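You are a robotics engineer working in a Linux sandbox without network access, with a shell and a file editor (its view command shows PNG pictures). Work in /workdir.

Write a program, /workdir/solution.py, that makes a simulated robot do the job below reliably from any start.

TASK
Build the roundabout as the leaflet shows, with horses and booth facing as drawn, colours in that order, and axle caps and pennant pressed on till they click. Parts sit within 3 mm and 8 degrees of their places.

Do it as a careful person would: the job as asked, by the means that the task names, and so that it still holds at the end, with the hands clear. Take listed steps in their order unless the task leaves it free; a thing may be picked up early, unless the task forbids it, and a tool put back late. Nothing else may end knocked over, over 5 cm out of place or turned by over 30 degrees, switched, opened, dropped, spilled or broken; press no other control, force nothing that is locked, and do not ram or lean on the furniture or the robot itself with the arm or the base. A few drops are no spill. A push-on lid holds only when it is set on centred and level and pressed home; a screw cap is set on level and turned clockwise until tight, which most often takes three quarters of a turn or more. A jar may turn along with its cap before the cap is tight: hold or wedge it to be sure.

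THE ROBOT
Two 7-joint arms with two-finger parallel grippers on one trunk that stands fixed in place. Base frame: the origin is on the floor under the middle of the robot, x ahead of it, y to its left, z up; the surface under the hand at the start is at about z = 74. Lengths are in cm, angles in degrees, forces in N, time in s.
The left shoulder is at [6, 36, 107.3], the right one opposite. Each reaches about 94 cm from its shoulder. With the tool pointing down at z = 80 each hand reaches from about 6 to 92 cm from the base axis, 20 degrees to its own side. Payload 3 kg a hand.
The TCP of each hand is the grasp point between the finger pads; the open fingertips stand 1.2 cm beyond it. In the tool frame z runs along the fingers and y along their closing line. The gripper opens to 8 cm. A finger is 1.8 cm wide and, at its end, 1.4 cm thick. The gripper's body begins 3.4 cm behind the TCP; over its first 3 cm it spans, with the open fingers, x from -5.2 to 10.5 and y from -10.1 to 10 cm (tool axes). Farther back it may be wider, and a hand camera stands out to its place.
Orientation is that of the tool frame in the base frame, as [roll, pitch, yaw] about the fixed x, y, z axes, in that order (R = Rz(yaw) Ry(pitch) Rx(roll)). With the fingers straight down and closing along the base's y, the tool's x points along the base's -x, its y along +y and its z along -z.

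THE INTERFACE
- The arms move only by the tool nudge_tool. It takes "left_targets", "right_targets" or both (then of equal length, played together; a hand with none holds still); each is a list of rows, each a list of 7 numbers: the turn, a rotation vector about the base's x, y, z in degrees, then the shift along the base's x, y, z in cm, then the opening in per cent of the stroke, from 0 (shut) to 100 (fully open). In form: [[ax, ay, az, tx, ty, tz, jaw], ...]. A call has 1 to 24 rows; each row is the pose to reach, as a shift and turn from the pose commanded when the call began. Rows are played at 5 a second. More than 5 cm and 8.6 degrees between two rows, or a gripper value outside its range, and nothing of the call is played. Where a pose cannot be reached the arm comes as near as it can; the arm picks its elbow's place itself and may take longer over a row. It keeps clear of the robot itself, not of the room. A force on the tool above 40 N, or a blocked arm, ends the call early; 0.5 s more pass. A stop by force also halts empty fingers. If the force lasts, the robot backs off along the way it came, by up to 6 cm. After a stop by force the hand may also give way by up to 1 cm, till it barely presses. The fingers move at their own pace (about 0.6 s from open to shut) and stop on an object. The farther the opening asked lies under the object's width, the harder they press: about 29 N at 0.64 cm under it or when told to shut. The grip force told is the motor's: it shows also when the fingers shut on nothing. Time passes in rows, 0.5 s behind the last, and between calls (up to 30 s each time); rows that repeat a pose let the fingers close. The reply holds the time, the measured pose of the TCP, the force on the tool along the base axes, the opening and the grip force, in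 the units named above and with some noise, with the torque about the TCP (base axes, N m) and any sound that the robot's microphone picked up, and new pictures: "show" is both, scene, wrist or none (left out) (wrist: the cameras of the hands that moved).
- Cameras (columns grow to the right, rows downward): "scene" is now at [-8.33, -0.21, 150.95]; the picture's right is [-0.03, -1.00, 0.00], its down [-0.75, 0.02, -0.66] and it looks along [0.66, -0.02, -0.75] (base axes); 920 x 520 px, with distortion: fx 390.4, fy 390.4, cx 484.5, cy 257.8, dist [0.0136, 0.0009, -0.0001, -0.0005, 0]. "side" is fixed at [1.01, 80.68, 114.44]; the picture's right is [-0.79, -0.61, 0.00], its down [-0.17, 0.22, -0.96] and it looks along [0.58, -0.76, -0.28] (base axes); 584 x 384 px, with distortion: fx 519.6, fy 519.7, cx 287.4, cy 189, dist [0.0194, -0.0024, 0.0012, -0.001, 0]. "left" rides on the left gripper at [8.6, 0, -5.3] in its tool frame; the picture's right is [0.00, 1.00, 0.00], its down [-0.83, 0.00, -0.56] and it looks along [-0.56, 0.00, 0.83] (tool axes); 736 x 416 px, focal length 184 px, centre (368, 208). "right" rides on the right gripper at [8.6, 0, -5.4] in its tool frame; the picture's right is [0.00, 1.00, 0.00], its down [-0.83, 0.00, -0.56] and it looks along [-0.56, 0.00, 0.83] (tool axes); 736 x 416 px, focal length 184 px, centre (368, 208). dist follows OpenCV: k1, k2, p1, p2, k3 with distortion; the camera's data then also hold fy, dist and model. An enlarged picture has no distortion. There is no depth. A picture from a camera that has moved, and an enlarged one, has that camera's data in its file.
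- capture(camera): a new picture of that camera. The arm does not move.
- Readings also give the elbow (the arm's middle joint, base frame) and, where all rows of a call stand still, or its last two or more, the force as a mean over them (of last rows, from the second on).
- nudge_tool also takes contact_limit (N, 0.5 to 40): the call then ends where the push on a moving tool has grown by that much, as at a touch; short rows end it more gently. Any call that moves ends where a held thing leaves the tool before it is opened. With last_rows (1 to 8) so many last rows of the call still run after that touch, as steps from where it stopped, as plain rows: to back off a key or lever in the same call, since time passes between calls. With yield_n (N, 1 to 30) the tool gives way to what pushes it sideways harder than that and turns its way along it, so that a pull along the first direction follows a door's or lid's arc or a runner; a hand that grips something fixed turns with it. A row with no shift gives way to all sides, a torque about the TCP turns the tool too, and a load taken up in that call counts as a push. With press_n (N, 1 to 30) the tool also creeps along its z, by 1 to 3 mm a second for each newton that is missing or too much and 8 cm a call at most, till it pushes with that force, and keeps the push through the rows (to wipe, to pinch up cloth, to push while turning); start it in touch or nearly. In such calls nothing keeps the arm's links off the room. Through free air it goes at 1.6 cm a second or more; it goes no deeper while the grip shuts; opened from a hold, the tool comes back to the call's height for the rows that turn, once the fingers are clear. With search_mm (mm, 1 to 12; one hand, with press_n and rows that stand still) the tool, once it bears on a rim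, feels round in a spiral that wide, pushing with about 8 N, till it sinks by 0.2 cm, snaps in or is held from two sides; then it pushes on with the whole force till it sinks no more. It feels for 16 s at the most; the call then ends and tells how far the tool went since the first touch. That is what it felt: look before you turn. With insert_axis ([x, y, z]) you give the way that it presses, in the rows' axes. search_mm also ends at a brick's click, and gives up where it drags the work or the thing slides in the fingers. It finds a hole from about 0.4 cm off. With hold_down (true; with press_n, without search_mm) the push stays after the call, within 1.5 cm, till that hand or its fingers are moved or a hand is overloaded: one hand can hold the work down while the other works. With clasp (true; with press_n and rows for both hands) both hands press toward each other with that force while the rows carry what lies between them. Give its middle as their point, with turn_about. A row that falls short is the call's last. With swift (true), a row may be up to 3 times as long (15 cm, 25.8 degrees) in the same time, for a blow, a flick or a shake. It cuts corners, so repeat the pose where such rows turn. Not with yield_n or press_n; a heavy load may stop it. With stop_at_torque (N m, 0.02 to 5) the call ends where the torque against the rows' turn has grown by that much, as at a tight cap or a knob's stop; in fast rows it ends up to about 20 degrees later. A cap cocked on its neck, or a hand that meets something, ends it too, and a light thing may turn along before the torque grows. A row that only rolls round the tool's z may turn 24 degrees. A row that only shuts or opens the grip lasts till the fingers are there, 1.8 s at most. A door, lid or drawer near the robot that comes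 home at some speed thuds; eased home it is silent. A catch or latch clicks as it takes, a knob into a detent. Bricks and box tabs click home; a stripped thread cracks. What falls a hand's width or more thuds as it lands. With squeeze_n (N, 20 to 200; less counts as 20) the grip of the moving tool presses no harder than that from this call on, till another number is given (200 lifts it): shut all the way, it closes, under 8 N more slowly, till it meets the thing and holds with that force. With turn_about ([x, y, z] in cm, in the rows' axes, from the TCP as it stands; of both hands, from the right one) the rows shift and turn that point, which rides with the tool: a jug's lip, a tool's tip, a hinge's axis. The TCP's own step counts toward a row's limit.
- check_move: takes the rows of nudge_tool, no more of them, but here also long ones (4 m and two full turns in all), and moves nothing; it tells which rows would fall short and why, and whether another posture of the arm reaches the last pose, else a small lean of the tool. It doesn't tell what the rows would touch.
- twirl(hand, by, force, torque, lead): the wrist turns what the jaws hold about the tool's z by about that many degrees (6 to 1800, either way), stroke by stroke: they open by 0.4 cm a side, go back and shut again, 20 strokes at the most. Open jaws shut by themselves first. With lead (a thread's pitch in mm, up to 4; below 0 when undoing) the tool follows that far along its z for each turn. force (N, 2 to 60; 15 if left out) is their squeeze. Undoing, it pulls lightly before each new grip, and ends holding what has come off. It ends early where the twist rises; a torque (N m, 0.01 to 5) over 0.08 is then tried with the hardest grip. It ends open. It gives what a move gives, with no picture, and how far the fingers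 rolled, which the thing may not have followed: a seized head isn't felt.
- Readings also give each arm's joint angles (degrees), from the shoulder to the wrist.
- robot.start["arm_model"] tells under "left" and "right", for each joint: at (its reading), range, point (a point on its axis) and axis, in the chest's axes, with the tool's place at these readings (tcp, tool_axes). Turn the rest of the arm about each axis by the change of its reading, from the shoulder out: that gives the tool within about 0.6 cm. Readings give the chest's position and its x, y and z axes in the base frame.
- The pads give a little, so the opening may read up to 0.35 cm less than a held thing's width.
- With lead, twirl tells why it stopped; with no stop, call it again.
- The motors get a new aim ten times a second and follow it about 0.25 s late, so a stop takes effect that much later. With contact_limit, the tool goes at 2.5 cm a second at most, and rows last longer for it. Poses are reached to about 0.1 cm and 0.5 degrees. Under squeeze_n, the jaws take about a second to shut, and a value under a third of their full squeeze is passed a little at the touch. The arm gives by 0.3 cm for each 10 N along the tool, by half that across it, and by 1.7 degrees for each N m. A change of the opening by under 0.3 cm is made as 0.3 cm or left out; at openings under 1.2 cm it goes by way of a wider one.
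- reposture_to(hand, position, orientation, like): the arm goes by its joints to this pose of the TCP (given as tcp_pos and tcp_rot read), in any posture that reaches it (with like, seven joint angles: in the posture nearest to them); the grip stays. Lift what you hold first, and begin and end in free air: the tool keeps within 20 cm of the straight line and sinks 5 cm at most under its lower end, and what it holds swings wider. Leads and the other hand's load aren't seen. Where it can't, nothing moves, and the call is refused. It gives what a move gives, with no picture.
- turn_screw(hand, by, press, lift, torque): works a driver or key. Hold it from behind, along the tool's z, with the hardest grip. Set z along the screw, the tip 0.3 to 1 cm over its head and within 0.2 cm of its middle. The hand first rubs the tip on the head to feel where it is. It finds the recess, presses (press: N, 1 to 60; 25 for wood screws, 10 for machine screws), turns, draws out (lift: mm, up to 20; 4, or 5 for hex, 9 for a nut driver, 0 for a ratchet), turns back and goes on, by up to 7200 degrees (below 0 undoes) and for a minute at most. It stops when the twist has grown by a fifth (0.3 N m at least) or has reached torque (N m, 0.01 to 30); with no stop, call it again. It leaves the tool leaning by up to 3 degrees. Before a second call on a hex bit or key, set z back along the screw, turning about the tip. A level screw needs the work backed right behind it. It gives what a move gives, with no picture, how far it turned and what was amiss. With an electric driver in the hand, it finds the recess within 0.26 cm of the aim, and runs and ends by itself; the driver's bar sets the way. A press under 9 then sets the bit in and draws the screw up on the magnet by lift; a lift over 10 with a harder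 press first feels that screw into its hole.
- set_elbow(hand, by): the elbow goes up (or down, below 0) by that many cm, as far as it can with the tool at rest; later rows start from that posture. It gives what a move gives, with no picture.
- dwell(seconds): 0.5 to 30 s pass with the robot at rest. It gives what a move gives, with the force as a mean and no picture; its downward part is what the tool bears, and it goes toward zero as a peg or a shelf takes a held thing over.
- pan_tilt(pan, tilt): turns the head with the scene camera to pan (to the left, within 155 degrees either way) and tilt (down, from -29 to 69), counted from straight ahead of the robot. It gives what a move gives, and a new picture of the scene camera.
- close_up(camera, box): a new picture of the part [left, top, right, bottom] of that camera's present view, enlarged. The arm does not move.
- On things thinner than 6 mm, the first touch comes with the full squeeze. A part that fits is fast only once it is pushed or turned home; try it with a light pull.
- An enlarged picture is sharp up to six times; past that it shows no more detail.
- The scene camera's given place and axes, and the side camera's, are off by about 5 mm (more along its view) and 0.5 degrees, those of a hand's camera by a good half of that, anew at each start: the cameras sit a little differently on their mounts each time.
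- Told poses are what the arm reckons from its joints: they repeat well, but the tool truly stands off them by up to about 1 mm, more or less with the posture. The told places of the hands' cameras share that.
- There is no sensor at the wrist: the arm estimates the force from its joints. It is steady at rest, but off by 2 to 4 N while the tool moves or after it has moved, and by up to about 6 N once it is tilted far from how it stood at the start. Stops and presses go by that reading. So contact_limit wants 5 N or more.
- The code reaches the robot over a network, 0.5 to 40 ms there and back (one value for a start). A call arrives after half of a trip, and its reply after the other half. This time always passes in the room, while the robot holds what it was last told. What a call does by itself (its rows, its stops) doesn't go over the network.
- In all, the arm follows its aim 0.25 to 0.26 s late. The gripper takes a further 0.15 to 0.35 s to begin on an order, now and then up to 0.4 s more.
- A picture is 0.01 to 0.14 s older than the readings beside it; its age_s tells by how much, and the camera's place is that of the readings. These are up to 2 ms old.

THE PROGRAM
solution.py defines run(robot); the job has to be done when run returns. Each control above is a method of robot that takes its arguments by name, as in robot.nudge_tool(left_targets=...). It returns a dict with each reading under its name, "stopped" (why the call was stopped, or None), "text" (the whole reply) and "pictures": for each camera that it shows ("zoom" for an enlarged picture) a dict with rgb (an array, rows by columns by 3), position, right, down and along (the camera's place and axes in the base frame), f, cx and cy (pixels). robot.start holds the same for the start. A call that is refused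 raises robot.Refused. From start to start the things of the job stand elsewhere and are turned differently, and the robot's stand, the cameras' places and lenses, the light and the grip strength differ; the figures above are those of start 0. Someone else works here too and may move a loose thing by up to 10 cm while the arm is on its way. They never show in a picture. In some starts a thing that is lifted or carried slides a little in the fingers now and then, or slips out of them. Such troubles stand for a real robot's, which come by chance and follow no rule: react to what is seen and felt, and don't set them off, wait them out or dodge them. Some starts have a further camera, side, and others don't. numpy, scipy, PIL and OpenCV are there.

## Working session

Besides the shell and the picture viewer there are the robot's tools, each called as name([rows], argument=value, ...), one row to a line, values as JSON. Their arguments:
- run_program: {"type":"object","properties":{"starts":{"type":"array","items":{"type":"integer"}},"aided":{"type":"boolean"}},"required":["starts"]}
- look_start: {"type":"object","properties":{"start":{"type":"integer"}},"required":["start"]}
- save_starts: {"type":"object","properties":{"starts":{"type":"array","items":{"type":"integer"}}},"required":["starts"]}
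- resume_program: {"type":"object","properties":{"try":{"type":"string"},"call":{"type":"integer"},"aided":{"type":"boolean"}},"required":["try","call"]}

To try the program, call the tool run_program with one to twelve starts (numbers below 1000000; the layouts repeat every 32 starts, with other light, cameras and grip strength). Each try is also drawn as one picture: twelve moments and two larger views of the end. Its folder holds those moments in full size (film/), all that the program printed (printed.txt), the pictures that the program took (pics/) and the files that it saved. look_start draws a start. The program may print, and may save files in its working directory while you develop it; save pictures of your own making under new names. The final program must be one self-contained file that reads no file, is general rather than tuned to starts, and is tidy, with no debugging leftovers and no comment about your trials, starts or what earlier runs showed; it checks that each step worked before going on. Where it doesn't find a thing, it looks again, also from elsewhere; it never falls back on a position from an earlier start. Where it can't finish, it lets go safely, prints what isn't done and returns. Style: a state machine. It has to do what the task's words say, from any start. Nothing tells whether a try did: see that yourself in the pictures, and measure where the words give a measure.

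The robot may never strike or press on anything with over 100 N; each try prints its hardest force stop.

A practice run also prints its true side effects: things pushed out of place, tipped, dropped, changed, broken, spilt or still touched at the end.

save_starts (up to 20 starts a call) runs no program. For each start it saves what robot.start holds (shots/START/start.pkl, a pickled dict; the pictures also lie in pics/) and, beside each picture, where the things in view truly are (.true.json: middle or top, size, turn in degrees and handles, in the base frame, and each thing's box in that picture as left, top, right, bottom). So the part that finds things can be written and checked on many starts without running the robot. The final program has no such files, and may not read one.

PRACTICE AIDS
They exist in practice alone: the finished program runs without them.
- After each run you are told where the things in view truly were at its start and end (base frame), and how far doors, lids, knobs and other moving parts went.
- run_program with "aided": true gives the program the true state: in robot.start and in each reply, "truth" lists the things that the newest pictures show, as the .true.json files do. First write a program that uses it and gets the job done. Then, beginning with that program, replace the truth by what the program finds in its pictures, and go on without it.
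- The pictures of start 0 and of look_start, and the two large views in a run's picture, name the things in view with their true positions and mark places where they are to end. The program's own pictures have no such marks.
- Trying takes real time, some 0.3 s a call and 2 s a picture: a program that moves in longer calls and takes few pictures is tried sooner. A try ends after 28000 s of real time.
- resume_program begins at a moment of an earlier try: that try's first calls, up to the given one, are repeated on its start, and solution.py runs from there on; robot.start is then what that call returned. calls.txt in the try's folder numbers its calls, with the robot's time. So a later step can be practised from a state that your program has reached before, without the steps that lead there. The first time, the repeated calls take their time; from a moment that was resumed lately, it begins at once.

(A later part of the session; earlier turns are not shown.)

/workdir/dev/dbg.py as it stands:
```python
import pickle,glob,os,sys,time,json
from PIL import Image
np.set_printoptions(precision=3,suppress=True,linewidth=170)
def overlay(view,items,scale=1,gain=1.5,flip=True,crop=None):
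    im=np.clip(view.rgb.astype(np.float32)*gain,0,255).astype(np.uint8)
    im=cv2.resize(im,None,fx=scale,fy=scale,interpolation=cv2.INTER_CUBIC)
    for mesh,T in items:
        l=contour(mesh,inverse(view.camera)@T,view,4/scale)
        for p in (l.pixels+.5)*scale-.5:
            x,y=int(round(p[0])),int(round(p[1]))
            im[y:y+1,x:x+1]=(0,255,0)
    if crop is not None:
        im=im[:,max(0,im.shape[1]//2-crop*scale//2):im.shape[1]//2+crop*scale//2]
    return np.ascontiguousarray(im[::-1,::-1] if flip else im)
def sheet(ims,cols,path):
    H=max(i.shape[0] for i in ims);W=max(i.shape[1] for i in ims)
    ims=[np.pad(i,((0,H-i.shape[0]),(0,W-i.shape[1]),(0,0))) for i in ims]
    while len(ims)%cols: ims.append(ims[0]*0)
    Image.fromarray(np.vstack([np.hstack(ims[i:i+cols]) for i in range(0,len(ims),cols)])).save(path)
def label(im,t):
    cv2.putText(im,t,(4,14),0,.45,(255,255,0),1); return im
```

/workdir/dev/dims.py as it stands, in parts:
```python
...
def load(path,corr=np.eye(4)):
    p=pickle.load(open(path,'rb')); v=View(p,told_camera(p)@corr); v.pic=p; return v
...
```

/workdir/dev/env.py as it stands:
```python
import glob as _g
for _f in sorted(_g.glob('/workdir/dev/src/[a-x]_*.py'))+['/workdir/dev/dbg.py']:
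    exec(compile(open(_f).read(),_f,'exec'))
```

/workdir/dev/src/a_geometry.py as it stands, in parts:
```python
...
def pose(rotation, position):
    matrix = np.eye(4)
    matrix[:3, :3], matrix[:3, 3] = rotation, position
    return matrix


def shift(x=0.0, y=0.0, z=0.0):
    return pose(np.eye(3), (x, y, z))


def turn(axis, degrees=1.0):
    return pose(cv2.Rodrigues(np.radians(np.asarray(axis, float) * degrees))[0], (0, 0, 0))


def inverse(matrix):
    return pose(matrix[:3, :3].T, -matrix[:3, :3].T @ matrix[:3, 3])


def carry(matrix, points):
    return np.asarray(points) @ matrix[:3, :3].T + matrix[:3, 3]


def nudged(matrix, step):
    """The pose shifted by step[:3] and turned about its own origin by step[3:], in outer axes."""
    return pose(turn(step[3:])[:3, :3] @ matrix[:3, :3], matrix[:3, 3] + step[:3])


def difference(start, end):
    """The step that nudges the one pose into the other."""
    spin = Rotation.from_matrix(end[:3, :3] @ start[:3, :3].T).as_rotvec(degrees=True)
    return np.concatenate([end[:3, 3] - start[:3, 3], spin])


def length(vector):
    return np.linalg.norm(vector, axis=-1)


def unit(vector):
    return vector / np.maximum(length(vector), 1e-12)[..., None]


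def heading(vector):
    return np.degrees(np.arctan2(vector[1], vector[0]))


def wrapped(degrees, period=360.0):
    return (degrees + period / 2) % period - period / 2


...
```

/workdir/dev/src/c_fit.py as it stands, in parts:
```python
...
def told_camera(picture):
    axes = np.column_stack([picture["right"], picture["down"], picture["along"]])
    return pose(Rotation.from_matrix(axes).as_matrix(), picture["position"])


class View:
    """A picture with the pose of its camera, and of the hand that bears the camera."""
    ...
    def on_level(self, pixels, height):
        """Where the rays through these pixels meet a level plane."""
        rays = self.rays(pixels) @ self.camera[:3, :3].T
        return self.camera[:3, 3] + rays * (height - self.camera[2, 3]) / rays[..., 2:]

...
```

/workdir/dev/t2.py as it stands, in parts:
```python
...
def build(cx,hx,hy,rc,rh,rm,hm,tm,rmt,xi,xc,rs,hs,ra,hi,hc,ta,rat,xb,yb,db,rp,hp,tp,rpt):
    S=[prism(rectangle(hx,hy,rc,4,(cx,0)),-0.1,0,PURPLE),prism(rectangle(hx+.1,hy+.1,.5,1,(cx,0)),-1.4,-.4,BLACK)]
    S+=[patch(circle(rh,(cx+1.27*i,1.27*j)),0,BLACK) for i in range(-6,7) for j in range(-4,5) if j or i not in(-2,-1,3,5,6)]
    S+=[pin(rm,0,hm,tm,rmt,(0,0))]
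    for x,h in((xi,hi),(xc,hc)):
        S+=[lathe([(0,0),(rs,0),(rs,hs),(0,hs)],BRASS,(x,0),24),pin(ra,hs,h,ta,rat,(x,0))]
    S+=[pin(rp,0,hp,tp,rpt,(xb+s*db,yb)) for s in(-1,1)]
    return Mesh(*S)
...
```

View /workdir/dev/s1.png

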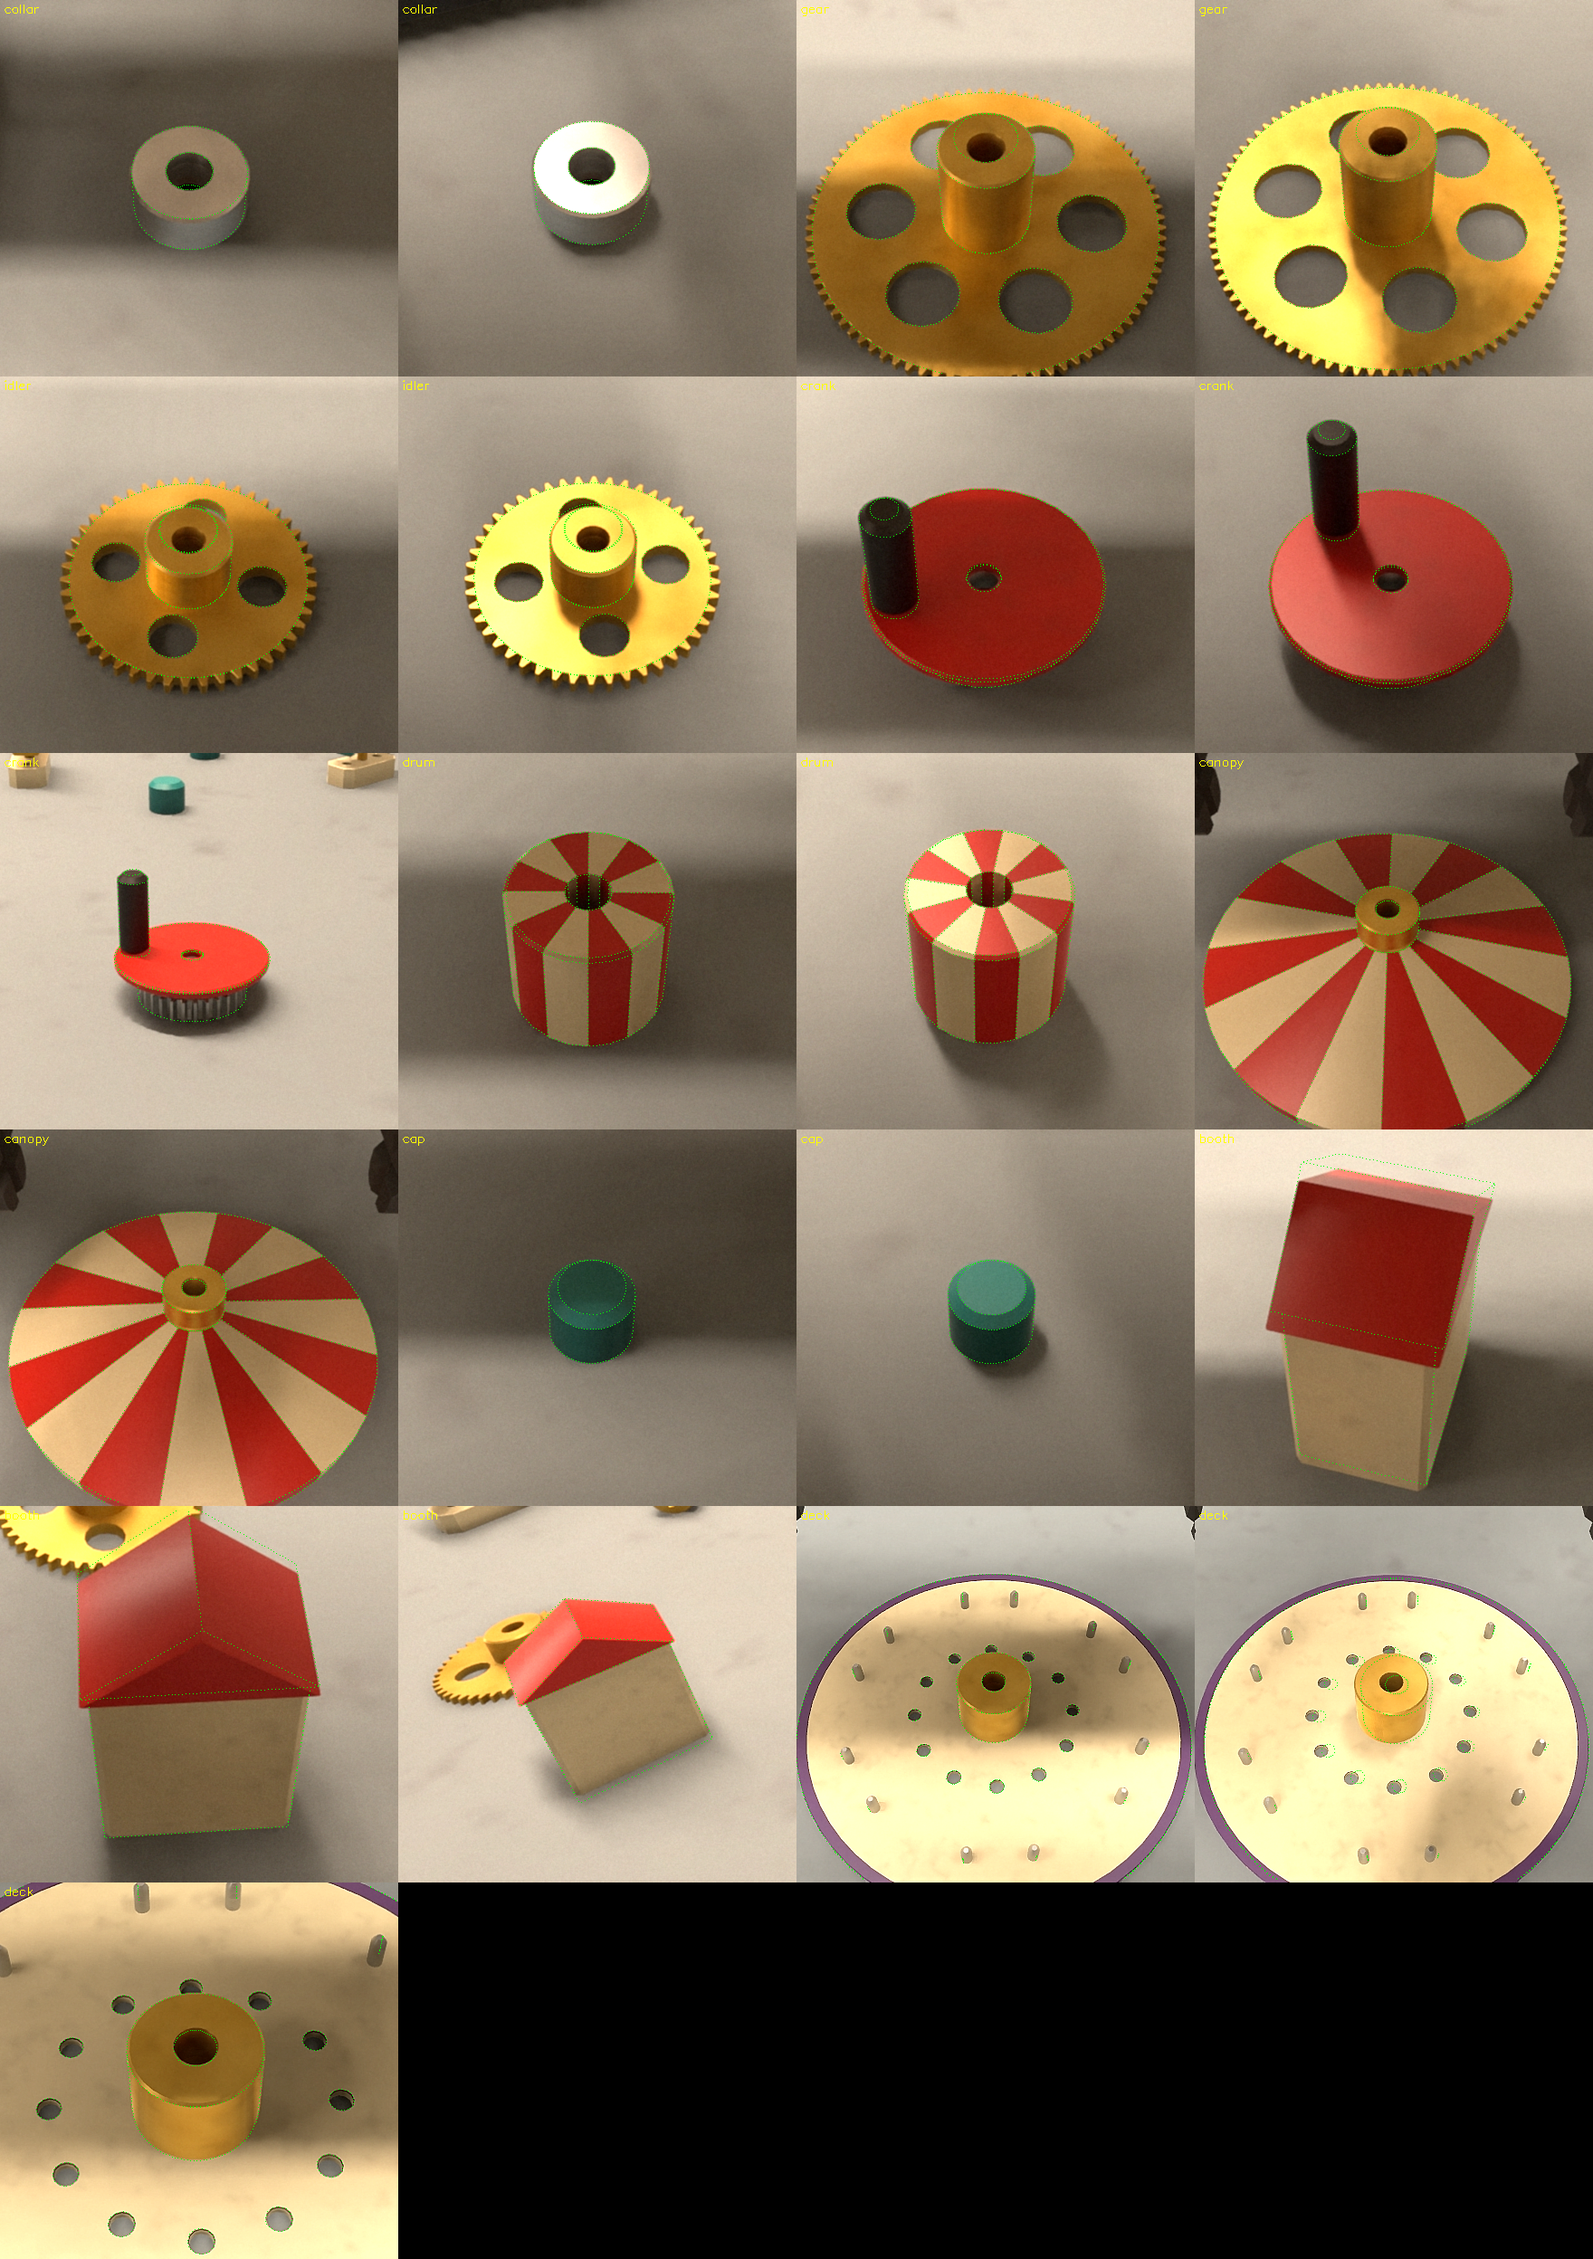

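```bash
cd /workdir/dev; cat > src/f_arm.py <<'E'


# ---------------------------------------------------------------------------------------------
# Arms
# ---------------------------------------------------------------------------------------------

STROKE = 8.0
FINGERS_DOWN = turn(Y, 180)


def hand_pose(position, yaw=0.0, lean=0.0):
    """Fingers down, the camera looking toward the yaw; a lean over zero lowers the camera."""
    return shift(*position) @ turn(Z, yaw) @ turn(Y, -lean) @ FINGERS_DOWN


def hand_yaw(tool):
    return heading(tool[:3, 1]) - 90.0


class Kinematics:
    """The arm's joints as robot.start tells them; works on many postures at once."""

    def __init__(self, start, side):
        model = start["arm_model"][side]
        chest = pose(np.array(start["chest axes"]).T, start["chest position"])
        self.points = carry(chest, model["point"])
        self.axes = unit(np.array(model["axis"]) @ chest[:3, :3].T)
        self.tool = chest @ pose(np.array(model["tool_axes"]).T, model["tcp"])
        self.told, self.limits = np.array(model["at"]), np.array(model["range"])
        self.shoulder = self.points[0]
        self.sense = np.sign(self.axes[0, 2])

    def forward(self, joints):
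        """The tool's pose, and a point and the axis of each joint."""
        frame = np.tile(np.eye(4), (len(joints), 1, 1))
        points, axes = [], []
        for point, axis, angle in zip(self.points, self.axes, np.radians(joints - self.told).T):
            points.append(frame[:, :3, :3] @ point + frame[:, :3, 3])
            axes.append(frame[:, :3, :3] @ axis)
            step = np.tile(np.eye(4), (len(joints), 1, 1))
            step[:, :3, :3] = Rotation.from_rotvec(angle[:, None] * axis).as_matrix()
            step[:, :3, 3] = point - step[:, :3, :3] @ point
            frame = frame @ step
        return frame @ self.tool, np.stack(points, 1), np.stack(axes, 1)

    def bearing(self, position):
        return heading((np.asarray(position) - self.shoulder).T)

    def wrist_turn(self, tool):
        """The hand's yaw, counted on the branch that the last joint's range allows."""
        middle = self.bearing(tool[:3, 3]) - self.sense * self.limits[6].mean()
        return middle + wrapped(hand_yaw(tool) - middle)

    def seed(self, tool):
        """The plain posture, elbow up, from which a pose is sought."""
        bearing = self.bearing(tool[:3, 3] - WRIST_LENGTH * tool[:3, 2])
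        swing = self.sense * bearing / 2
        return [swing, 15, swing, 115, 0, 45, self.sense * (bearing - self.wrist_turn(tool))]

    def solve(self, tools, seeds=None, rounds=14):
        """Joint angles for the poses, and by how much each pose is missed."""
        tools = np.array(tools)
        joints = np.array([self.seed(tool) for tool in tools] if seeds is None else seeds, float)
        for _ in range(rounds):
            reached, points, axes = self.forward(joints)
            spin = Rotation.from_matrix(tools[:, :3, :3] @ reached[:, :3, :3].transpose(0, 2, 1))
            miss = np.concatenate([tools[:, :3, 3] - reached[:, :3, 3], 20 * spin.as_rotvec()], 1)
            slopes = np.concatenate([np.cross(axes, reached[:, None, :3, 3] - points), 20 * axes], 2)
            gram = slopes.transpose(0, 2, 1) @ slopes + 2.0 * np.eye(6)
            step = np.degrees(slopes @ np.linalg.solve(gram, miss[..., None]))[..., 0]
            joints += step / np.maximum(1, np.abs(step).max(1, keepdims=True) / 20)
        return joints, length(miss)


WRIST_LENGTH = 20.7


class Arm:
    """One arm with its gripper and its hand camera."""

    def __init__(self, robot, side):
        self.robot, self.side = robot, side
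        self.kinematics = Kinematics(robot.start, side)
        self.jaw = STROKE
        self.read(robot.start)
        self.told_mount = inverse(self.tool) @ told_camera(robot.start["pictures"][side])
        self.mount = self.told_mount

    def read(self, reply):
        side = self.side
        spin = Rotation.from_euler("xyz", reply[f"{side}_tcp_rot"], degrees=True)
        self.tool = pose(spin.as_matrix(), reply[f"{side}_tcp_pos"])
        self.joints = np.array(reply[f"{side}_joint angles"])
        self.opening = reply[f"{side}_opening"]
        self.force = np.array(reply[f"{side}_force"])
        self.stopped, self.text = reply["stopped"], reply["text"]

    def between(self, start, end, fractions):
        """Poses on the straight way between two, the wrist turning the way that it can."""
        yaws = [self.kinematics.wrist_turn(tool) for tool in (start, end)]
        first, last = (turn(Z, -yaw) @ pose(tool[:3, :3], (0, 0, 0))
                       for yaw, tool in zip(yaws, (start, end)))
        lean = difference(first, last)
        return [shift(*(start[:3, 3] + f * (end[:3, 3] - start[:3, 3])))
                @ turn(Z, yaws[0] + f * (yaws[1] - yaws[0])) @ nudged(first, f * lean)
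                for f in fractions]

    def steps(self, start, end, stride):
        """The way between two poses, cut into steps that a row may take."""
        fine = [start] + self.between(start, end, np.linspace(0, 1, 5)[1:])
        spin = 4 * max(length(difference(a, b)[3:]) for a, b in zip(fine, fine[1:]))
        count = int(np.ceil(max(length(end[:3, 3] - start[:3, 3]) / stride, spin / 8.0, 1e-3)))
        return self.between(start, end, np.arange(1, count + 1) / count)

    def move(self, *waypoints, jaw=None, stride=4.5, rest=1, **options):
        """Goes through the poses and rests for some rows; tells whether it got there."""
        self.jaw = self.jaw if jaw is None else float(np.clip(jaw, 0, STROKE))
        way = [self.tool]
        for waypoint in waypoints:
            way += self.steps(way[-1], waypoint, stride)
        way = way[1:] + way[-1:] * rest
        while way:
            count = min(len(way), 24, *(i for i, tool in enumerate(way)
                                        if length(difference(self.tool, tool)[3:]) > 150), 24)
            batch, way = way[:max(count, 1)], way[max(count, 1):]
            rows = [[*map(float, np.roll(difference(self.tool, tool), 3)), 100 * self.jaw / STROKE]
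                    for tool in batch]
            self.read(self.robot.nudge_tool(**{f"{self.side}_targets": rows}, **options))
            if self.stopped or length(difference(self.tool, batch[-1]) * (1, 1, 1, .2, .2, .2)) > 0.45:
                return False
        return True

    def look(self, points=None, margin=0.0):
        """A picture of the hand camera, enlarged so that it just shows the points."""
        if points is None:
            picture = self.robot.capture(camera=self.side)["pictures"][self.side]
        else:
            whole = View(self.robot.start["pictures"][self.side], self.tool @ self.mount)
            box = zoom_box(whole, points, margin)
            picture = self.robot.close_up(camera=self.side, box=box)["pictures"]["zoom"]
        tool = told_camera(picture) @ inverse(self.told_mount)
        return View(picture, tool @ self.mount, tool)


def zoom_box(view, points, margin):
    """The part of a view, of the view's own shape, that holds the points and a margin (cm)."""
    local = carry(inverse(view.camera), np.reshape(points, (-1, 3)))
    pixels, border = view.pixels(local), margin * view.focal / np.maximum(local[:, 2:], 1)
    low, high = (np.clip(edge, 0, view.size) for edge in ((pixels - border).min(0), (pixels + border).max(0)))
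    half = view.size / 2 * np.clip(((high - low) / view.size).max(), 1 / 6, 1)
    middle = np.clip((low + high) / 2, half, view.size - half)
    return [int(round(edge)) for edge in (*(middle - half), *(middle + half))]
E
cat > build.sh <<'E'
#!/bin/bash
# usage: build.sh [extra files...]
cd /workdir/dev; cat src/[a-x]_*.py "$@" > ../solution.py
E
chmod +x build.sh
cat > x_collect.py <<'E'

import pickle
def keep(name,v,arm):
    pickle.dump(dict(rgb=v.rgb,f=v.focal,cx=v.centre[0]+.5,cy=v.centre[1]+.5,camera=v.camera,tool=v.tool,opening=arm.opening,side=arm.side,joints=arm.joints,told_mount=arm.told_mount),open(name+'.pkl','wb'))
def run(robot):
    L,R=Arm(robot,'left'),Arm(robot,'right')
    p=robot.start['pictures']['right']; v=View(p,told_camera(p))
    s=v.shades; m=((np.minimum(s[...,0],s[...,2])-s[...,1])>0.12).astype(np.uint8)
    n,lab,st,cen=cv2.connectedComponentsWithStats(cv2.morphologyEx(m,cv2.MORPH_OPEN,np.ones((3,3))))
    k=1+st[1:,4].argmax(); yy,xx=np.nonzero(lab==k); P=v.on_level(np.c_[xx,yy],75.9); c=(P.min(0)+P.max(0))/2; print('base',c)
    if not(58<c[0]<80 and -8<c[1]<12): print('BAD'); c=np.array([66,5,76.])
    park={L:hand_pose((42,42,105)),R:hand_pose((45,-33,105))}
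    R.move(park[R])
    for A,y in((L,c[1]+14),(R,c[1]-25)):
        for i,x in enumerate((c[0]-19,c[0]+1)):
            A.move(hand_pose((x,y,103)),rest=2)
            pts=[(x+dx,y+dy,74) for dx in((-15,17) if i==0 else(-6,28)) for dy in(-25,25)]
            keep(f'survey_{A.side}{i}',A.look(pts),A)
        b=A.kinematics.bearing(c); at=c+8*unit((A.kinematics.shoulder-c)*(1,1,0)); at[2]=93
        corners=[c+(dx,dy,0) for dx in(-6,6) for dy in(-9,9)]
        for i,(dy,off) in enumerate(((-70,0),(0,0),(70,0),(0,9))):
            t=hand_pose(at+off*np.array([-np.sin(np.radians(b)),np.cos(np.radians(b)),0])*(1 if A is L else -1),b+dy)
            ok=A.move(t,rest=2,jaw=8 if i<3 else 3)
            q,e=A.kinematics.solve([t]); print(A.side,ok,A.joints,q[0].round(1),e.round(3),difference(t,A.tool).round(2))
            keep(f'cal_{A.side}{i}',A.look(corners,0.5),A)
        A.move(hand_pose((c[0]-28,y,95),b,-15),rest=2)
        for i,j in enumerate((3,8)):
            A.move(jaw=j,rest=4)
            keep(f'fing_{A.side}{i}',A.look(carry(A.tool,[(0,j/2+1.5,0),(0,-j/2-1.5,0)]),.3),A)
        A.move(park[A])
    r=robot.close_up(camera='scene',box=[260,100,780,400]); pickle.dump(r['pictures']['zoom'],open('scene.pkl','wb'))
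E
./build.sh x_collect.py; python3 - <<'E'
import sys; sys.path.insert(0,'/workdir/dev')
from env import *
d=pickle.load(open('/workdir/shots/0/start.pkl','rb'))
for side in('left','right'):
    k=Kinematics(d,side)
    T=[hand_pose((68,3,108),0,30),hand_pose((45,50,108)),hand_pose((50,12,100),90),hand_pose((50,12,100),-150),hand_pose((80,10,76))]
    t=time.time();print(k.solve(T),time.time()-t,k.sense)
E
```

```text
(array([[  22.622,   15.568,    7.695,  105.241,  -28.58 ,   35.977,   49.416],
       [  -8.692,  -24.008,  -10.214,  141.761,   -4.683,   61.993,  -15.854],
       [  13.602,   -2.868,   14.961,  133.107,    0.977,   49.672,  117.893],
       [  13.606,   -2.871,   14.963,  133.111,    0.978,   49.672, -122.102],
       [  16.179,   71.361,    6.233,   50.197,   -6.903,   58.736,   21.755]]), array([0., 0., 0., 0., 0.])) 0.004830121994018555 -1.0
(array([[  26.633,   21.271,    8.922,   96.549,  -30.782,   40.877,   53.993],
       [  59.315,   58.447,   18.399,   35.   ,  -16.967,   81.023,   71.057],
       [  28.301,   22.886,   21.8  ,   99.856,   -9.694,   59.099,  -36.437],
       [  28.303,   22.877,   21.802,   99.869,   -9.692,   59.095, -156.433],
       [  28.803,   77.677,    7.23 ,   37.975,   -8.076,   60.948,   33.991]]), array([ 0.   , 14.216,  0.   ,  0.   ,  6.249])) 0.004038810729980469 1.0
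```

run_program(starts=[0,1,2,18], aided=true)

```text
start 0: the program ran to its end; ended at 45 s after 38 calls; force stops 0; side effects: none; picture: runs/009_start0/film.png
truly, at the start (base frame, cm): thrust collar middle [63.5, -6.7, 74.4], turned 61.0 degrees; large gear middle [44.8, 17.3, 75.2], turned 26.0 degrees; idler gear middle [43.0, -3.0, 74.5], turned -11.0 degrees; red crank wheel middle [53.0, -29.7, 75.5], turned 108.0 degrees; pay booth middle [42.5, -9.6, 76.1], turned 164.0 degrees; roundabout deck middle [63.5, 29.1, 75.0], turned -28.0 degrees; red horse middle [54.1, 9.0, 75.9], turned 98.0 degrees; teal horse middle [71.7, -27.3, 75.9], turned 158.0 degrees; yellow horse middle [75.5, -5.9, 75.9], turned -77.0 degrees; red horse middle [80.2, -7.5, 75.9], turned -162.0 degrees; teal horse middle [46.4, 7.1, 75.9], turned 178.0 degrees; yellow horse middle [65.7, -15.8, 75.9], turned -148.0 degrees; purple striped drum middle [50.5, -17.8, 75.1], turned 42.0 degrees; red striped drum middle [58.7, -12.6, 75.1], turned 60.0 degrees; striped canopy middle [82.7, -31.7, 75.3], turned -91.0 degrees; axle cap middle [71.7, -20.4, 74.5], turned 88.0 degrees
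truly, at the end (base frame, cm): thrust collar middle [63.5, -6.7, 74.4], turned 61.0 degrees; large gear middle [44.8, 17.3, 75.2], turned 26.0 degrees; idler gear middle [43.0, -3.0, 74.5], turned -11.0 degrees; red crank wheel middle [53.0, -29.7, 75.5], turned 108.0 degrees; pay booth middle [42.5, -9.6, 76.1], turned 164.0 degrees; roundabout deck middle [63.5, 29.1, 75.0], turned -28.0 degrees; red horse middle [54.1, 9.0, 75.9], turned 98.0 degrees; teal horse middle [71.7, -27.3, 75.9], turned 158.0 degrees; yellow horse middle [75.5, -5.9, 75.9], turned -77.0 degrees; red horse middle [80.2, -7.5, 75.9], turned -162.0 degrees; teal horse middle [46.4, 7.1, 75.9], turned 178.0 degrees; yellow horse middle [65.7, -15.8, 75.9], turned -148.0 degrees; purple striped drum middle [50.5, -17.8, 75.1], turned 42.0 degrees; red striped drum middle [58.7, -12.6, 75.1], turned 60.0 degrees; striped canopy middle [82.7, -31.7, 75.3], turned -91.0 degrees; axle cap middle [71.7, -20.4, 74.5], turned 88.0 degrees
base [64.81749021  6.4410942  75.9       ]
left True [  6.7  16.6  20.6 120.2  -8.7  44.6 -63.9] [ 14.9  15.8  12.1 120.4  -4.7  44.2 -66.8] [0.] [-0.01 -0.04  0.    0.3  -0.03  0.08]
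left True [ 15.2  15.7  11.8 120.6  -4.3  43.7   2.9] [ 14.9  15.9  12.1 120.4  -4.7  44.2   3.2] [0.] [ 0.   -0.02  0.05 -0.36 -0.27 -0.02]
left True [ 23.6  15.7   3.1 120.1  -1.1  44.6  70.7] [ 14.9  15.9  12.1 120.4  -4.7  44.2  73.2] [0.] [ 0.03  0.05  0.    0.08  0.35 -0.02]
left True [  9.1  16.9   9.  118.7  -3.4  45.   -6.5] [ 10.   16.7   8.1 118.9  -3.3  44.7  -6.6] [0.] [ 0.01 -0.06 -0.02 -0.09  0.27 -0.02]
right True [ 24.3  26.   12.7 105.   -7.5  49.5  74.4] [ 21.5  26.5  15.7 104.6  -9.1  50.1  75.7] [0.] [-0.   -0.03 -0.02  0.14 -0.33  0.28]
right True [ 14.7  27.8  23.5 104.1 -13.9  51.    8.8] [ 21.5  26.5  15.7 104.6  -9.1  50.1   5.7] [0.] [ 0.02  0.02 -0.01 -0.06  0.08 -0.02]
right True [  3.4  30.9  36.4 104.1 -22.8  52.1 -55.5] [ 21.6  26.5  15.7 104.6  -9.1  50.1 -64.3] [0.] [ 0.01  0.06  0.01  0.18 -0.26 -0.22]
right True [  7.9  28.4  22.3 102.8 -13.7  51.4   0.5] [ 16.8  27.1  12.3 103.   -7.2  50.6  -3.4] [0.] [-0.01 -0.09  0.02 -0.22 -0.04  0.08]

start 1: the program ran to its end; ended at 46 s after 38 calls; force stops 0; side effects: none; picture: runs/009_start1/film.png
truly, at the start (base frame, cm): thrust collar middle [49.9, 0.3, 74.4], turned -109.0 degrees; large gear middle [44.9, 26.5, 75.2], turned -1.0 degrees; idler gear middle [69.3, -35.2, 74.5], turned -159.0 degrees; red crank wheel middle [53.5, -7.1, 75.5], turned -95.0 degrees; pay booth middle [77.5, -20.4, 76.1], turned 174.0 degrees; roundabout deck middle [73.9, 29.0, 75.0], turned 104.0 degrees; red horse middle [68.8, -19.0, 75.9], turned 111.0 degrees; teal horse middle [47.3, 11.2, 75.9], turned -134.0 degrees; yellow horse middle [55.3, -0.5, 75.9], turned 94.0 degrees; red horse middle [48.2, -19.5, 75.9], turned 164.0 degrees; teal horse middle [53.9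, -22.9, 75.9], turned 71.0 degrees; yellow horse middle [79.5, 12.0, 75.9], turned -126.0 degrees; purple striped drum middle [59.1, -28.1, 75.1], turned 56.0 degrees; red striped drum middle [46.7, -8.4, 75.1], turned 64.0 degrees; striped canopy middle [91.7, -29.5, 75.3], turned 70.0 degrees; axle cap middle [59.2, 22.0, 74.5], turned 103.0 degrees
truly, at the end (base frame, cm): thrust collar middle [49.9, 0.3, 74.4], turned -109.0 degrees; large gear middle [44.9, 26.5, 75.2], turned -1.0 degrees; idler gear middle [69.3, -35.2, 74.5], turned -159.0 degrees; red crank wheel middle [53.5, -7.1, 75.5], turned -95.0 degrees; pay booth middle [77.5, -20.4, 76.1], turned 174.0 degrees; roundabout deck middle [73.9, 29.0, 75.0], turned 104.0 degrees; red horse middle [68.8, -19.0, 75.9], turned 111.0 degrees; teal horse middle [47.3, 11.2, 75.9], turned -134.0 degrees; yellow horse middle [55.3, -0.5, 75.9], turned 94.0 degrees; red horse middle [48.2, -19.5, 75.9], turned 164.0 degrees; teal horse middle [53.9, -22.9, 75.9], turned 71.0 degrees; yellow horse middle [79.5, 12.0, 75.9], turned -126.0 degrees; purple striped drum middle [59.1, -28.1, 75.1], turned 56.0 degrees; red striped drum middle [46.7, -8.4, 75.1], turned 64.0 degrees; striped canopy middle [91.7, -29.5, 75.3], turned 70.0 degrees; axle cap middle [59.2, 22.0, 74.5], turned 103.0 degrees
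base [64.80574034  5.89144836 75.9       ]
left True [ 12.4  16.4  15.2 119.8  -6.3  44.6 -65.8] [ 15.2  16.3  12.3 119.8  -4.9  44.4 -66.6] [0.] [-0.01 -0.01 -0.02  0.2  -0.03 -0.19]
left True [ 20.6  15.8   6.7 120.2  -2.7  44.    1.9] [ 15.1  16.3  12.3 119.8  -4.9  44.4   3.4] [0.] [-0.03  0.02 -0.01 -0.09 -0.18  0.11]
left True [ 28.8  15.8  -1.7 120.    0.3  44.2  69.6] [ 15.1  16.3  12.3 119.8  -4.9  44.4  73.3] [0.] [ 0.01 -0.02  0.01  0.2  -0.22 -0.29]
left True [ 13.9  17.    4.5 118.   -1.8  45.3  -7.5] [ 10.3  17.1   8.3 118.3  -3.4  44.8  -6.5] [0.] [0.04 0.04 0.04 0.05 0.31 0.21]
right True [ 24.9  25.6  11.6 105.5  -6.7  49.6  74.2] [ 21.3  25.9  15.6 105.4  -8.8  49.8  75.6] [0.] [-0.01 -0.02  0.   -0.06 -0.08  0.04]
right True [ 15.1  27.1  22.5 104.9 -12.9  50.8   8.1] [ 21.3  25.9  15.6 105.4  -8.8  49.8   5.6] [0.] [ 0.02  0.03  0.04 -0.03  0.22  0.04]
right True [  5.2  29.4  33.6 105.  -20.2  51.5 -57.1] [ 21.3  26.   15.6 105.4  -8.8  49.8 -64.4] [0.] [-0.03 -0.02  0.    0.12 -0.07 -0.16]
right True [ 8.400e+00  2.790e+01  2.130e+01  1.034e+02 -1.270e+01  5.110e+01
 -1.000e-01] [ 16.5  26.6  12.1 103.9  -7.   50.3  -3.6] [0.] [-0.01  0.04 -0.02 -0.14  0.02  0.14]

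start 2: the program ran to its end; ended at 45 s after 38 calls; force stops 0; side effects: none; picture: runs/009_start2/film.png
truly, at the start (base frame, cm): thrust collar middle [82.1, 9.2, 74.4], turned -109.0 degrees; large gear middle [61.9, 26.4, 75.2], turned -40.0 degrees; idler gear middle [48.1, -20.9, 74.5], turned -84.0 degrees; red crank wheel middle [69.1, -20.6, 75.5], turned -23.0 degrees; pay booth middle [76.9, -13.6, 76.1], turned 154.0 degrees; roundabout deck middle [77.3, 19.8, 75.0], turned 69.0 degrees; red horse middle [59.9, -11.0, 75.9], turned 25.0 degrees; teal horse middle [63.5, -26.0, 75.9], turned 175.0 degrees; yellow horse middle [92.8, -29.4, 75.9], turned 70.0 degrees; red horse middle [59.1, -35.6, 75.9], turned 171.0 degrees; teal horse middle [58.8, 7.4, 75.9], turned 107.0 degrees; yellow horse middle [58.1, 0.6, 75.9], turned -102.0 degrees; purple striped drum middle [80.8, -21.4, 75.1], turned 71.0 degrees; red striped drum middle [54.6, -18.5, 75.1], turned 79.0 degrees; striped canopy middle [75.8, -38.1, 75.3], turned -71.0 degrees; axle cap middle [63.7, 14.1, 74.5], turned -35.0 degrees
truly, at the end (base frame, cm): thrust collar middle [82.1, 9.2, 74.4], turned -109.0 degrees; large gear middle [61.9, 26.4, 75.2], turned -40.0 degrees; idler gear middle [48.1, -20.9, 74.5], turned -84.0 degrees; red crank wheel middle [69.1, -20.6, 75.5], turned -23.0 degrees; pay booth middle [76.9, -13.6, 76.1], turned 154.0 degrees; roundabout deck middle [77.3, 19.8, 75.0], turned 69.0 degrees; red horse middle [59.9, -11.0, 75.9], turned 25.0 degrees; teal horse middle [63.5, -26.0, 75.9], turned 175.0 degrees; yellow horse middle [92.8, -29.4, 75.9], turned 70.0 degrees; red horse middle [59.1, -35.6, 75.9], turned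 171.0 degrees; teal horse middle [58.8, 7.4, 75.9], turned 107.0 degrees; yellow horse middle [58.1, 0.6, 75.9], turned -102.0 degrees; purple striped drum middle [80.8, -21.4, 75.1], turned 71.0 degrees; red striped drum middle [54.6, -18.5, 75.1], turned 79.0 degrees; striped canopy middle [75.8, -38.1, 75.3], turned -71.0 degrees; axle cap middle [63.7, 14.1, 74.5], turned -35.0 degrees
base [69.52983593  1.40440904 75.9       ]
left True [  9.5  27.   21.1 104.9 -12.2  50.5 -62.3] [ 17.1  25.9  12.6 105.1  -7.2  49.8 -65.4] [0.] [-0.03 -0.02 -0.03  0.01  0.1  -0.15]
left True [ 19.6  25.7   9.8 105.   -5.5  49.9   3.6] [ 17.1  25.9  12.6 105.1  -7.2  49.8   4.6] [0.] [-0.    0.   -0.02 -0.04  0.14  0.05]
left True [ 29.6  25.4  -1.1 105.    0.8  49.9  69.4] [ 17.1  25.9  12.6 105.1  -7.2  49.8  74.6] [0.] [-0.   -0.04  0.03 -0.06  0.22 -0.15]
left True [ 13.3  26.5   8.  103.7  -4.7  50.   -5. ] [ 12.4  26.6   9.1 103.5  -5.3  50.3  -4.6] [0.] [ 0.02  0.05 -0.02 -0.1  -0.18  0.05]
right True [ 24.8  27.7   6.3 101.5  -3.4  51.1  71.9] [ 18.5  28.2  13.4 101.5  -8.1  51.3  75. ] [0.] [-0.05  0.02 -0.05  0.19  0.23  0.09]
right True [ 15.3  28.6  17.2 101.4 -10.7  51.4   6.7] [ 18.5  28.2  13.4 101.5  -8.1  51.3   5. ] [0.] [ 0.05  0.03  0.07 -0.07 -0.27 -0.11]
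right True [  5.3  30.8  28.6 101.1 -18.   52.8 -59. ] [ 18.5  28.2  13.4 101.5  -8.1  51.3 -65. ] [0.] [ 0.   -0.05 -0.01 -0.1  -0.02 -0.01]
right True [ 9.4 29.4 15.1 99.9 -8.8 51.9 -2.5] [13.8 28.9 10.  99.9 -6.2 51.8 -4. ] [0.] [-0.02  0.06 -0.04  0.4   0.12 -0.01]

start 18: the program ran to its end; ended at 47 s after 38 calls; force stops 0; side effects: none; picture: runs/009_start18/film.png
truly, at the start (base frame, cm): thrust collar middle [69.8, 34.7, 74.4], turned -103.0 degrees; large gear middle [53.0, 16.0, 75.2], turned -61.0 degrees; idler gear middle [83.5, -6.2, 74.5], turned -80.0 degrees; red crank wheel middle [58.9, -8.7, 75.5], turned -94.0 degrees; pay booth middle [62.1, 16.5, 76.1], turned 10.0 degrees; roundabout deck middle [73.2, 24.4, 75.0], turned 87.0 degrees; red horse middle [53.1, -16.3, 75.9], turned -157.0 degrees; teal horse middle [57.9, -17.9, 75.9], turned -100.0 degrees; yellow horse middle [73.7, -12.2, 75.9], turned 84.0 degrees; red horse middle [83.8, 21.6, 75.9], turned -90.0 degrees; teal horse middle [64.0, 8.2, 75.9], turned 164.0 degrees; yellow horse middle [89.3, -34.1, 75.9], turned -37.0 degrees; purple striped drum middle [72.1, -23.6, 75.1], turned 18.0 degrees; red striped drum middle [82.6, -12.2, 75.1], turned 125.0 degrees; striped canopy middle [78.2, -38.0, 75.3], turned 110.0 degrees; axle cap middle [77.9, -14.8, 74.5], turned -21.0 degrees
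truly, at the end (base frame, cm): thrust collar middle [69.8, 34.7, 74.4], turned -103.0 degrees; large gear middle [53.0, 16.0, 75.2], turned -61.0 degrees; idler gear middle [83.5, -6.2, 74.5], turned -80.0 degrees; red crank wheel middle [58.9, -8.7, 75.5], turned -94.0 degrees; pay booth middle [62.1, 16.5, 76.1], turned 10.0 degrees; roundabout deck middle [73.2, 24.4, 75.0], turned 87.0 degrees; red horse middle [53.1, -16.3, 75.9], turned -157.0 degrees; teal horse middle [57.9, -17.9, 75.9], turned -100.0 degrees; yellow horse middle [73.7, -12.2, 75.9], turned 84.0 degrees; red horse middle [83.8, 21.6, 75.9], turned -90.0 degrees; teal horse middle [64.0, 8.2, 75.9], turned 164.0 degrees; yellow horse middle [89.3, -34.1, 75.9], turned -37.0 degrees; purple striped drum middle [72.1, -23.6, 75.1], turned 18.0 degrees; red striped drum middle [82.6, -12.2, 75.1], turned 125.0 degrees; striped canopy middle [78.2, -38.0, 75.3], turned 110.0 degrees; axle cap middle [77.9, -14.8, 74.5], turned -21.0 degrees
base [74.30404734  6.33168183 75.9       ]
left True [  4.2  30.6  22.1  99.4 -14.   52.7 -61.5] [ 14.4  29.2  10.4  99.5  -6.4  51.9 -66.1] [0.] [ 0.01  0.    0.03 -0.01 -0.1  -0.01]
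left True [14.3 29.1 10.4 99.6 -6.1 51.7  3.9] [14.4 29.2 10.4 99.5 -6.4 51.9  3.9] [0.] [ 0.02 -0.05  0.05 -0.26 -0.1   0.19]
left True [24.4 28.8 -1.1 99.6  1.  51.7 69. ] [14.4 29.2 10.4 99.5 -6.4 51.9 73.9] [0.] [-0.03  0.01 -0.05 -0.22  0.21 -0.31]
left True [ 8.5 29.9  8.4 98.2 -5.5 52.2 -4.3] [ 9.7 30.   7.  97.9 -4.4 52.4 -5. ] [0.] [-0.02  0.05 -0.01  0.14 -0.17  0.09]
right True [28.5 39.5  4.4 81.7 -3.5 58.8 71.7] [21.6 40.1 13.3 81.7 -9.9 59.3 75.3] [0.] [ 0.05  0.03 -0.01 -0.12 -0.16  0.21]
right True [ 19.8  40.6  16.   81.3 -12.2  59.9   6.4] [21.6 40.1 13.3 81.7 -9.9 59.3  5.3] [0.] [-0.01  0.01 -0.01 -0.28  0.06  0.11]
right True [ 11.5  42.9  27.4  80.8 -20.9  61.7 -58.9] [ 21.6  40.1  13.3  81.7  -9.9  59.3 -64.7] [0.] [-0.03 -0.01  0.05 -0.16  0.27 -0.29]
right True [ 14.3  41.4  14.   79.5 -10.9  60.4  -1.6] [17.  40.9 10.3 79.8 -7.8 59.9 -3. ] [0.] [ 0.03  0.01  0.03 -0.17 -0.11  0.21]
```

```bash
cd /workdir; ls runs; cat runs/*_start18/printed.txt
```

```text
003_start0
004_start0
005_start0
006_start0
007_start0
008_start0
009_start0
009_start1
009_start18
009_start2
base [74.30404734  6.33168183 75.9       ]
left True [  4.2  30.6  22.1  99.4 -14.   52.7 -61.5] [ 14.4  29.2  10.4  99.5  -6.4  51.9 -66.1] [0.] [ 0.01  0.    0.03 -0.01 -0.1  -0.01]
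left True [14.3 29.1 10.4 99.6 -6.1 51.7  3.9] [14.4 29.2 10.4 99.5 -6.4 51.9  3.9] [0.] [ 0.02 -0.05  0.05 -0.26 -0.1   0.19]
left True [24.4 28.8 -1.1 99.6  1.  51.7 69. ] [14.4 29.2 10.4 99.5 -6.4 51.9 73.9] [0.] [-0.03  0.01 -0.05 -0.22  0.21 -0.31]
left True [ 8.5 29.9  8.4 98.2 -5.5 52.2 -4.3] [ 9.7 30.   7.  97.9 -4.4 52.4 -5. ] [0.] [-0.02  0.05 -0.01  0.14 -0.17  0.09]
right True [28.5 39.5  4.4 81.7 -3.5 58.8 71.7] [21.6 40.1 13.3 81.7 -9.9 59.3 75.3] [0.] [ 0.05  0.03 -0.01 -0.12 -0.16  0.21]
right True [ 19.8  40.6  16.   81.3 -12.2  59.9   6.4] [21.6 40.1 13.3 81.7 -9.9 59.3  5.3] [0.] [-0.01  0.01 -0.01 -0.28  0.06  0.11]
right True [ 11.5  42.9  27.4  80.8 -20.9  61.7 -58.9] [ 21.6  40.1  13.3  81.7  -9.9  59.3 -64.7] [0.] [-0.03 -0.01  0.05 -0.16  0.27 -0.29]
right True [ 14.3  41.4  14.   79.5 -10.9  60.4  -1.6] [17.  40.9 10.3 79.8 -7.8 59.9 -3. ] [0.] [ 0.03  0.01  0.03 -0.17 -0.11  0.21]
```

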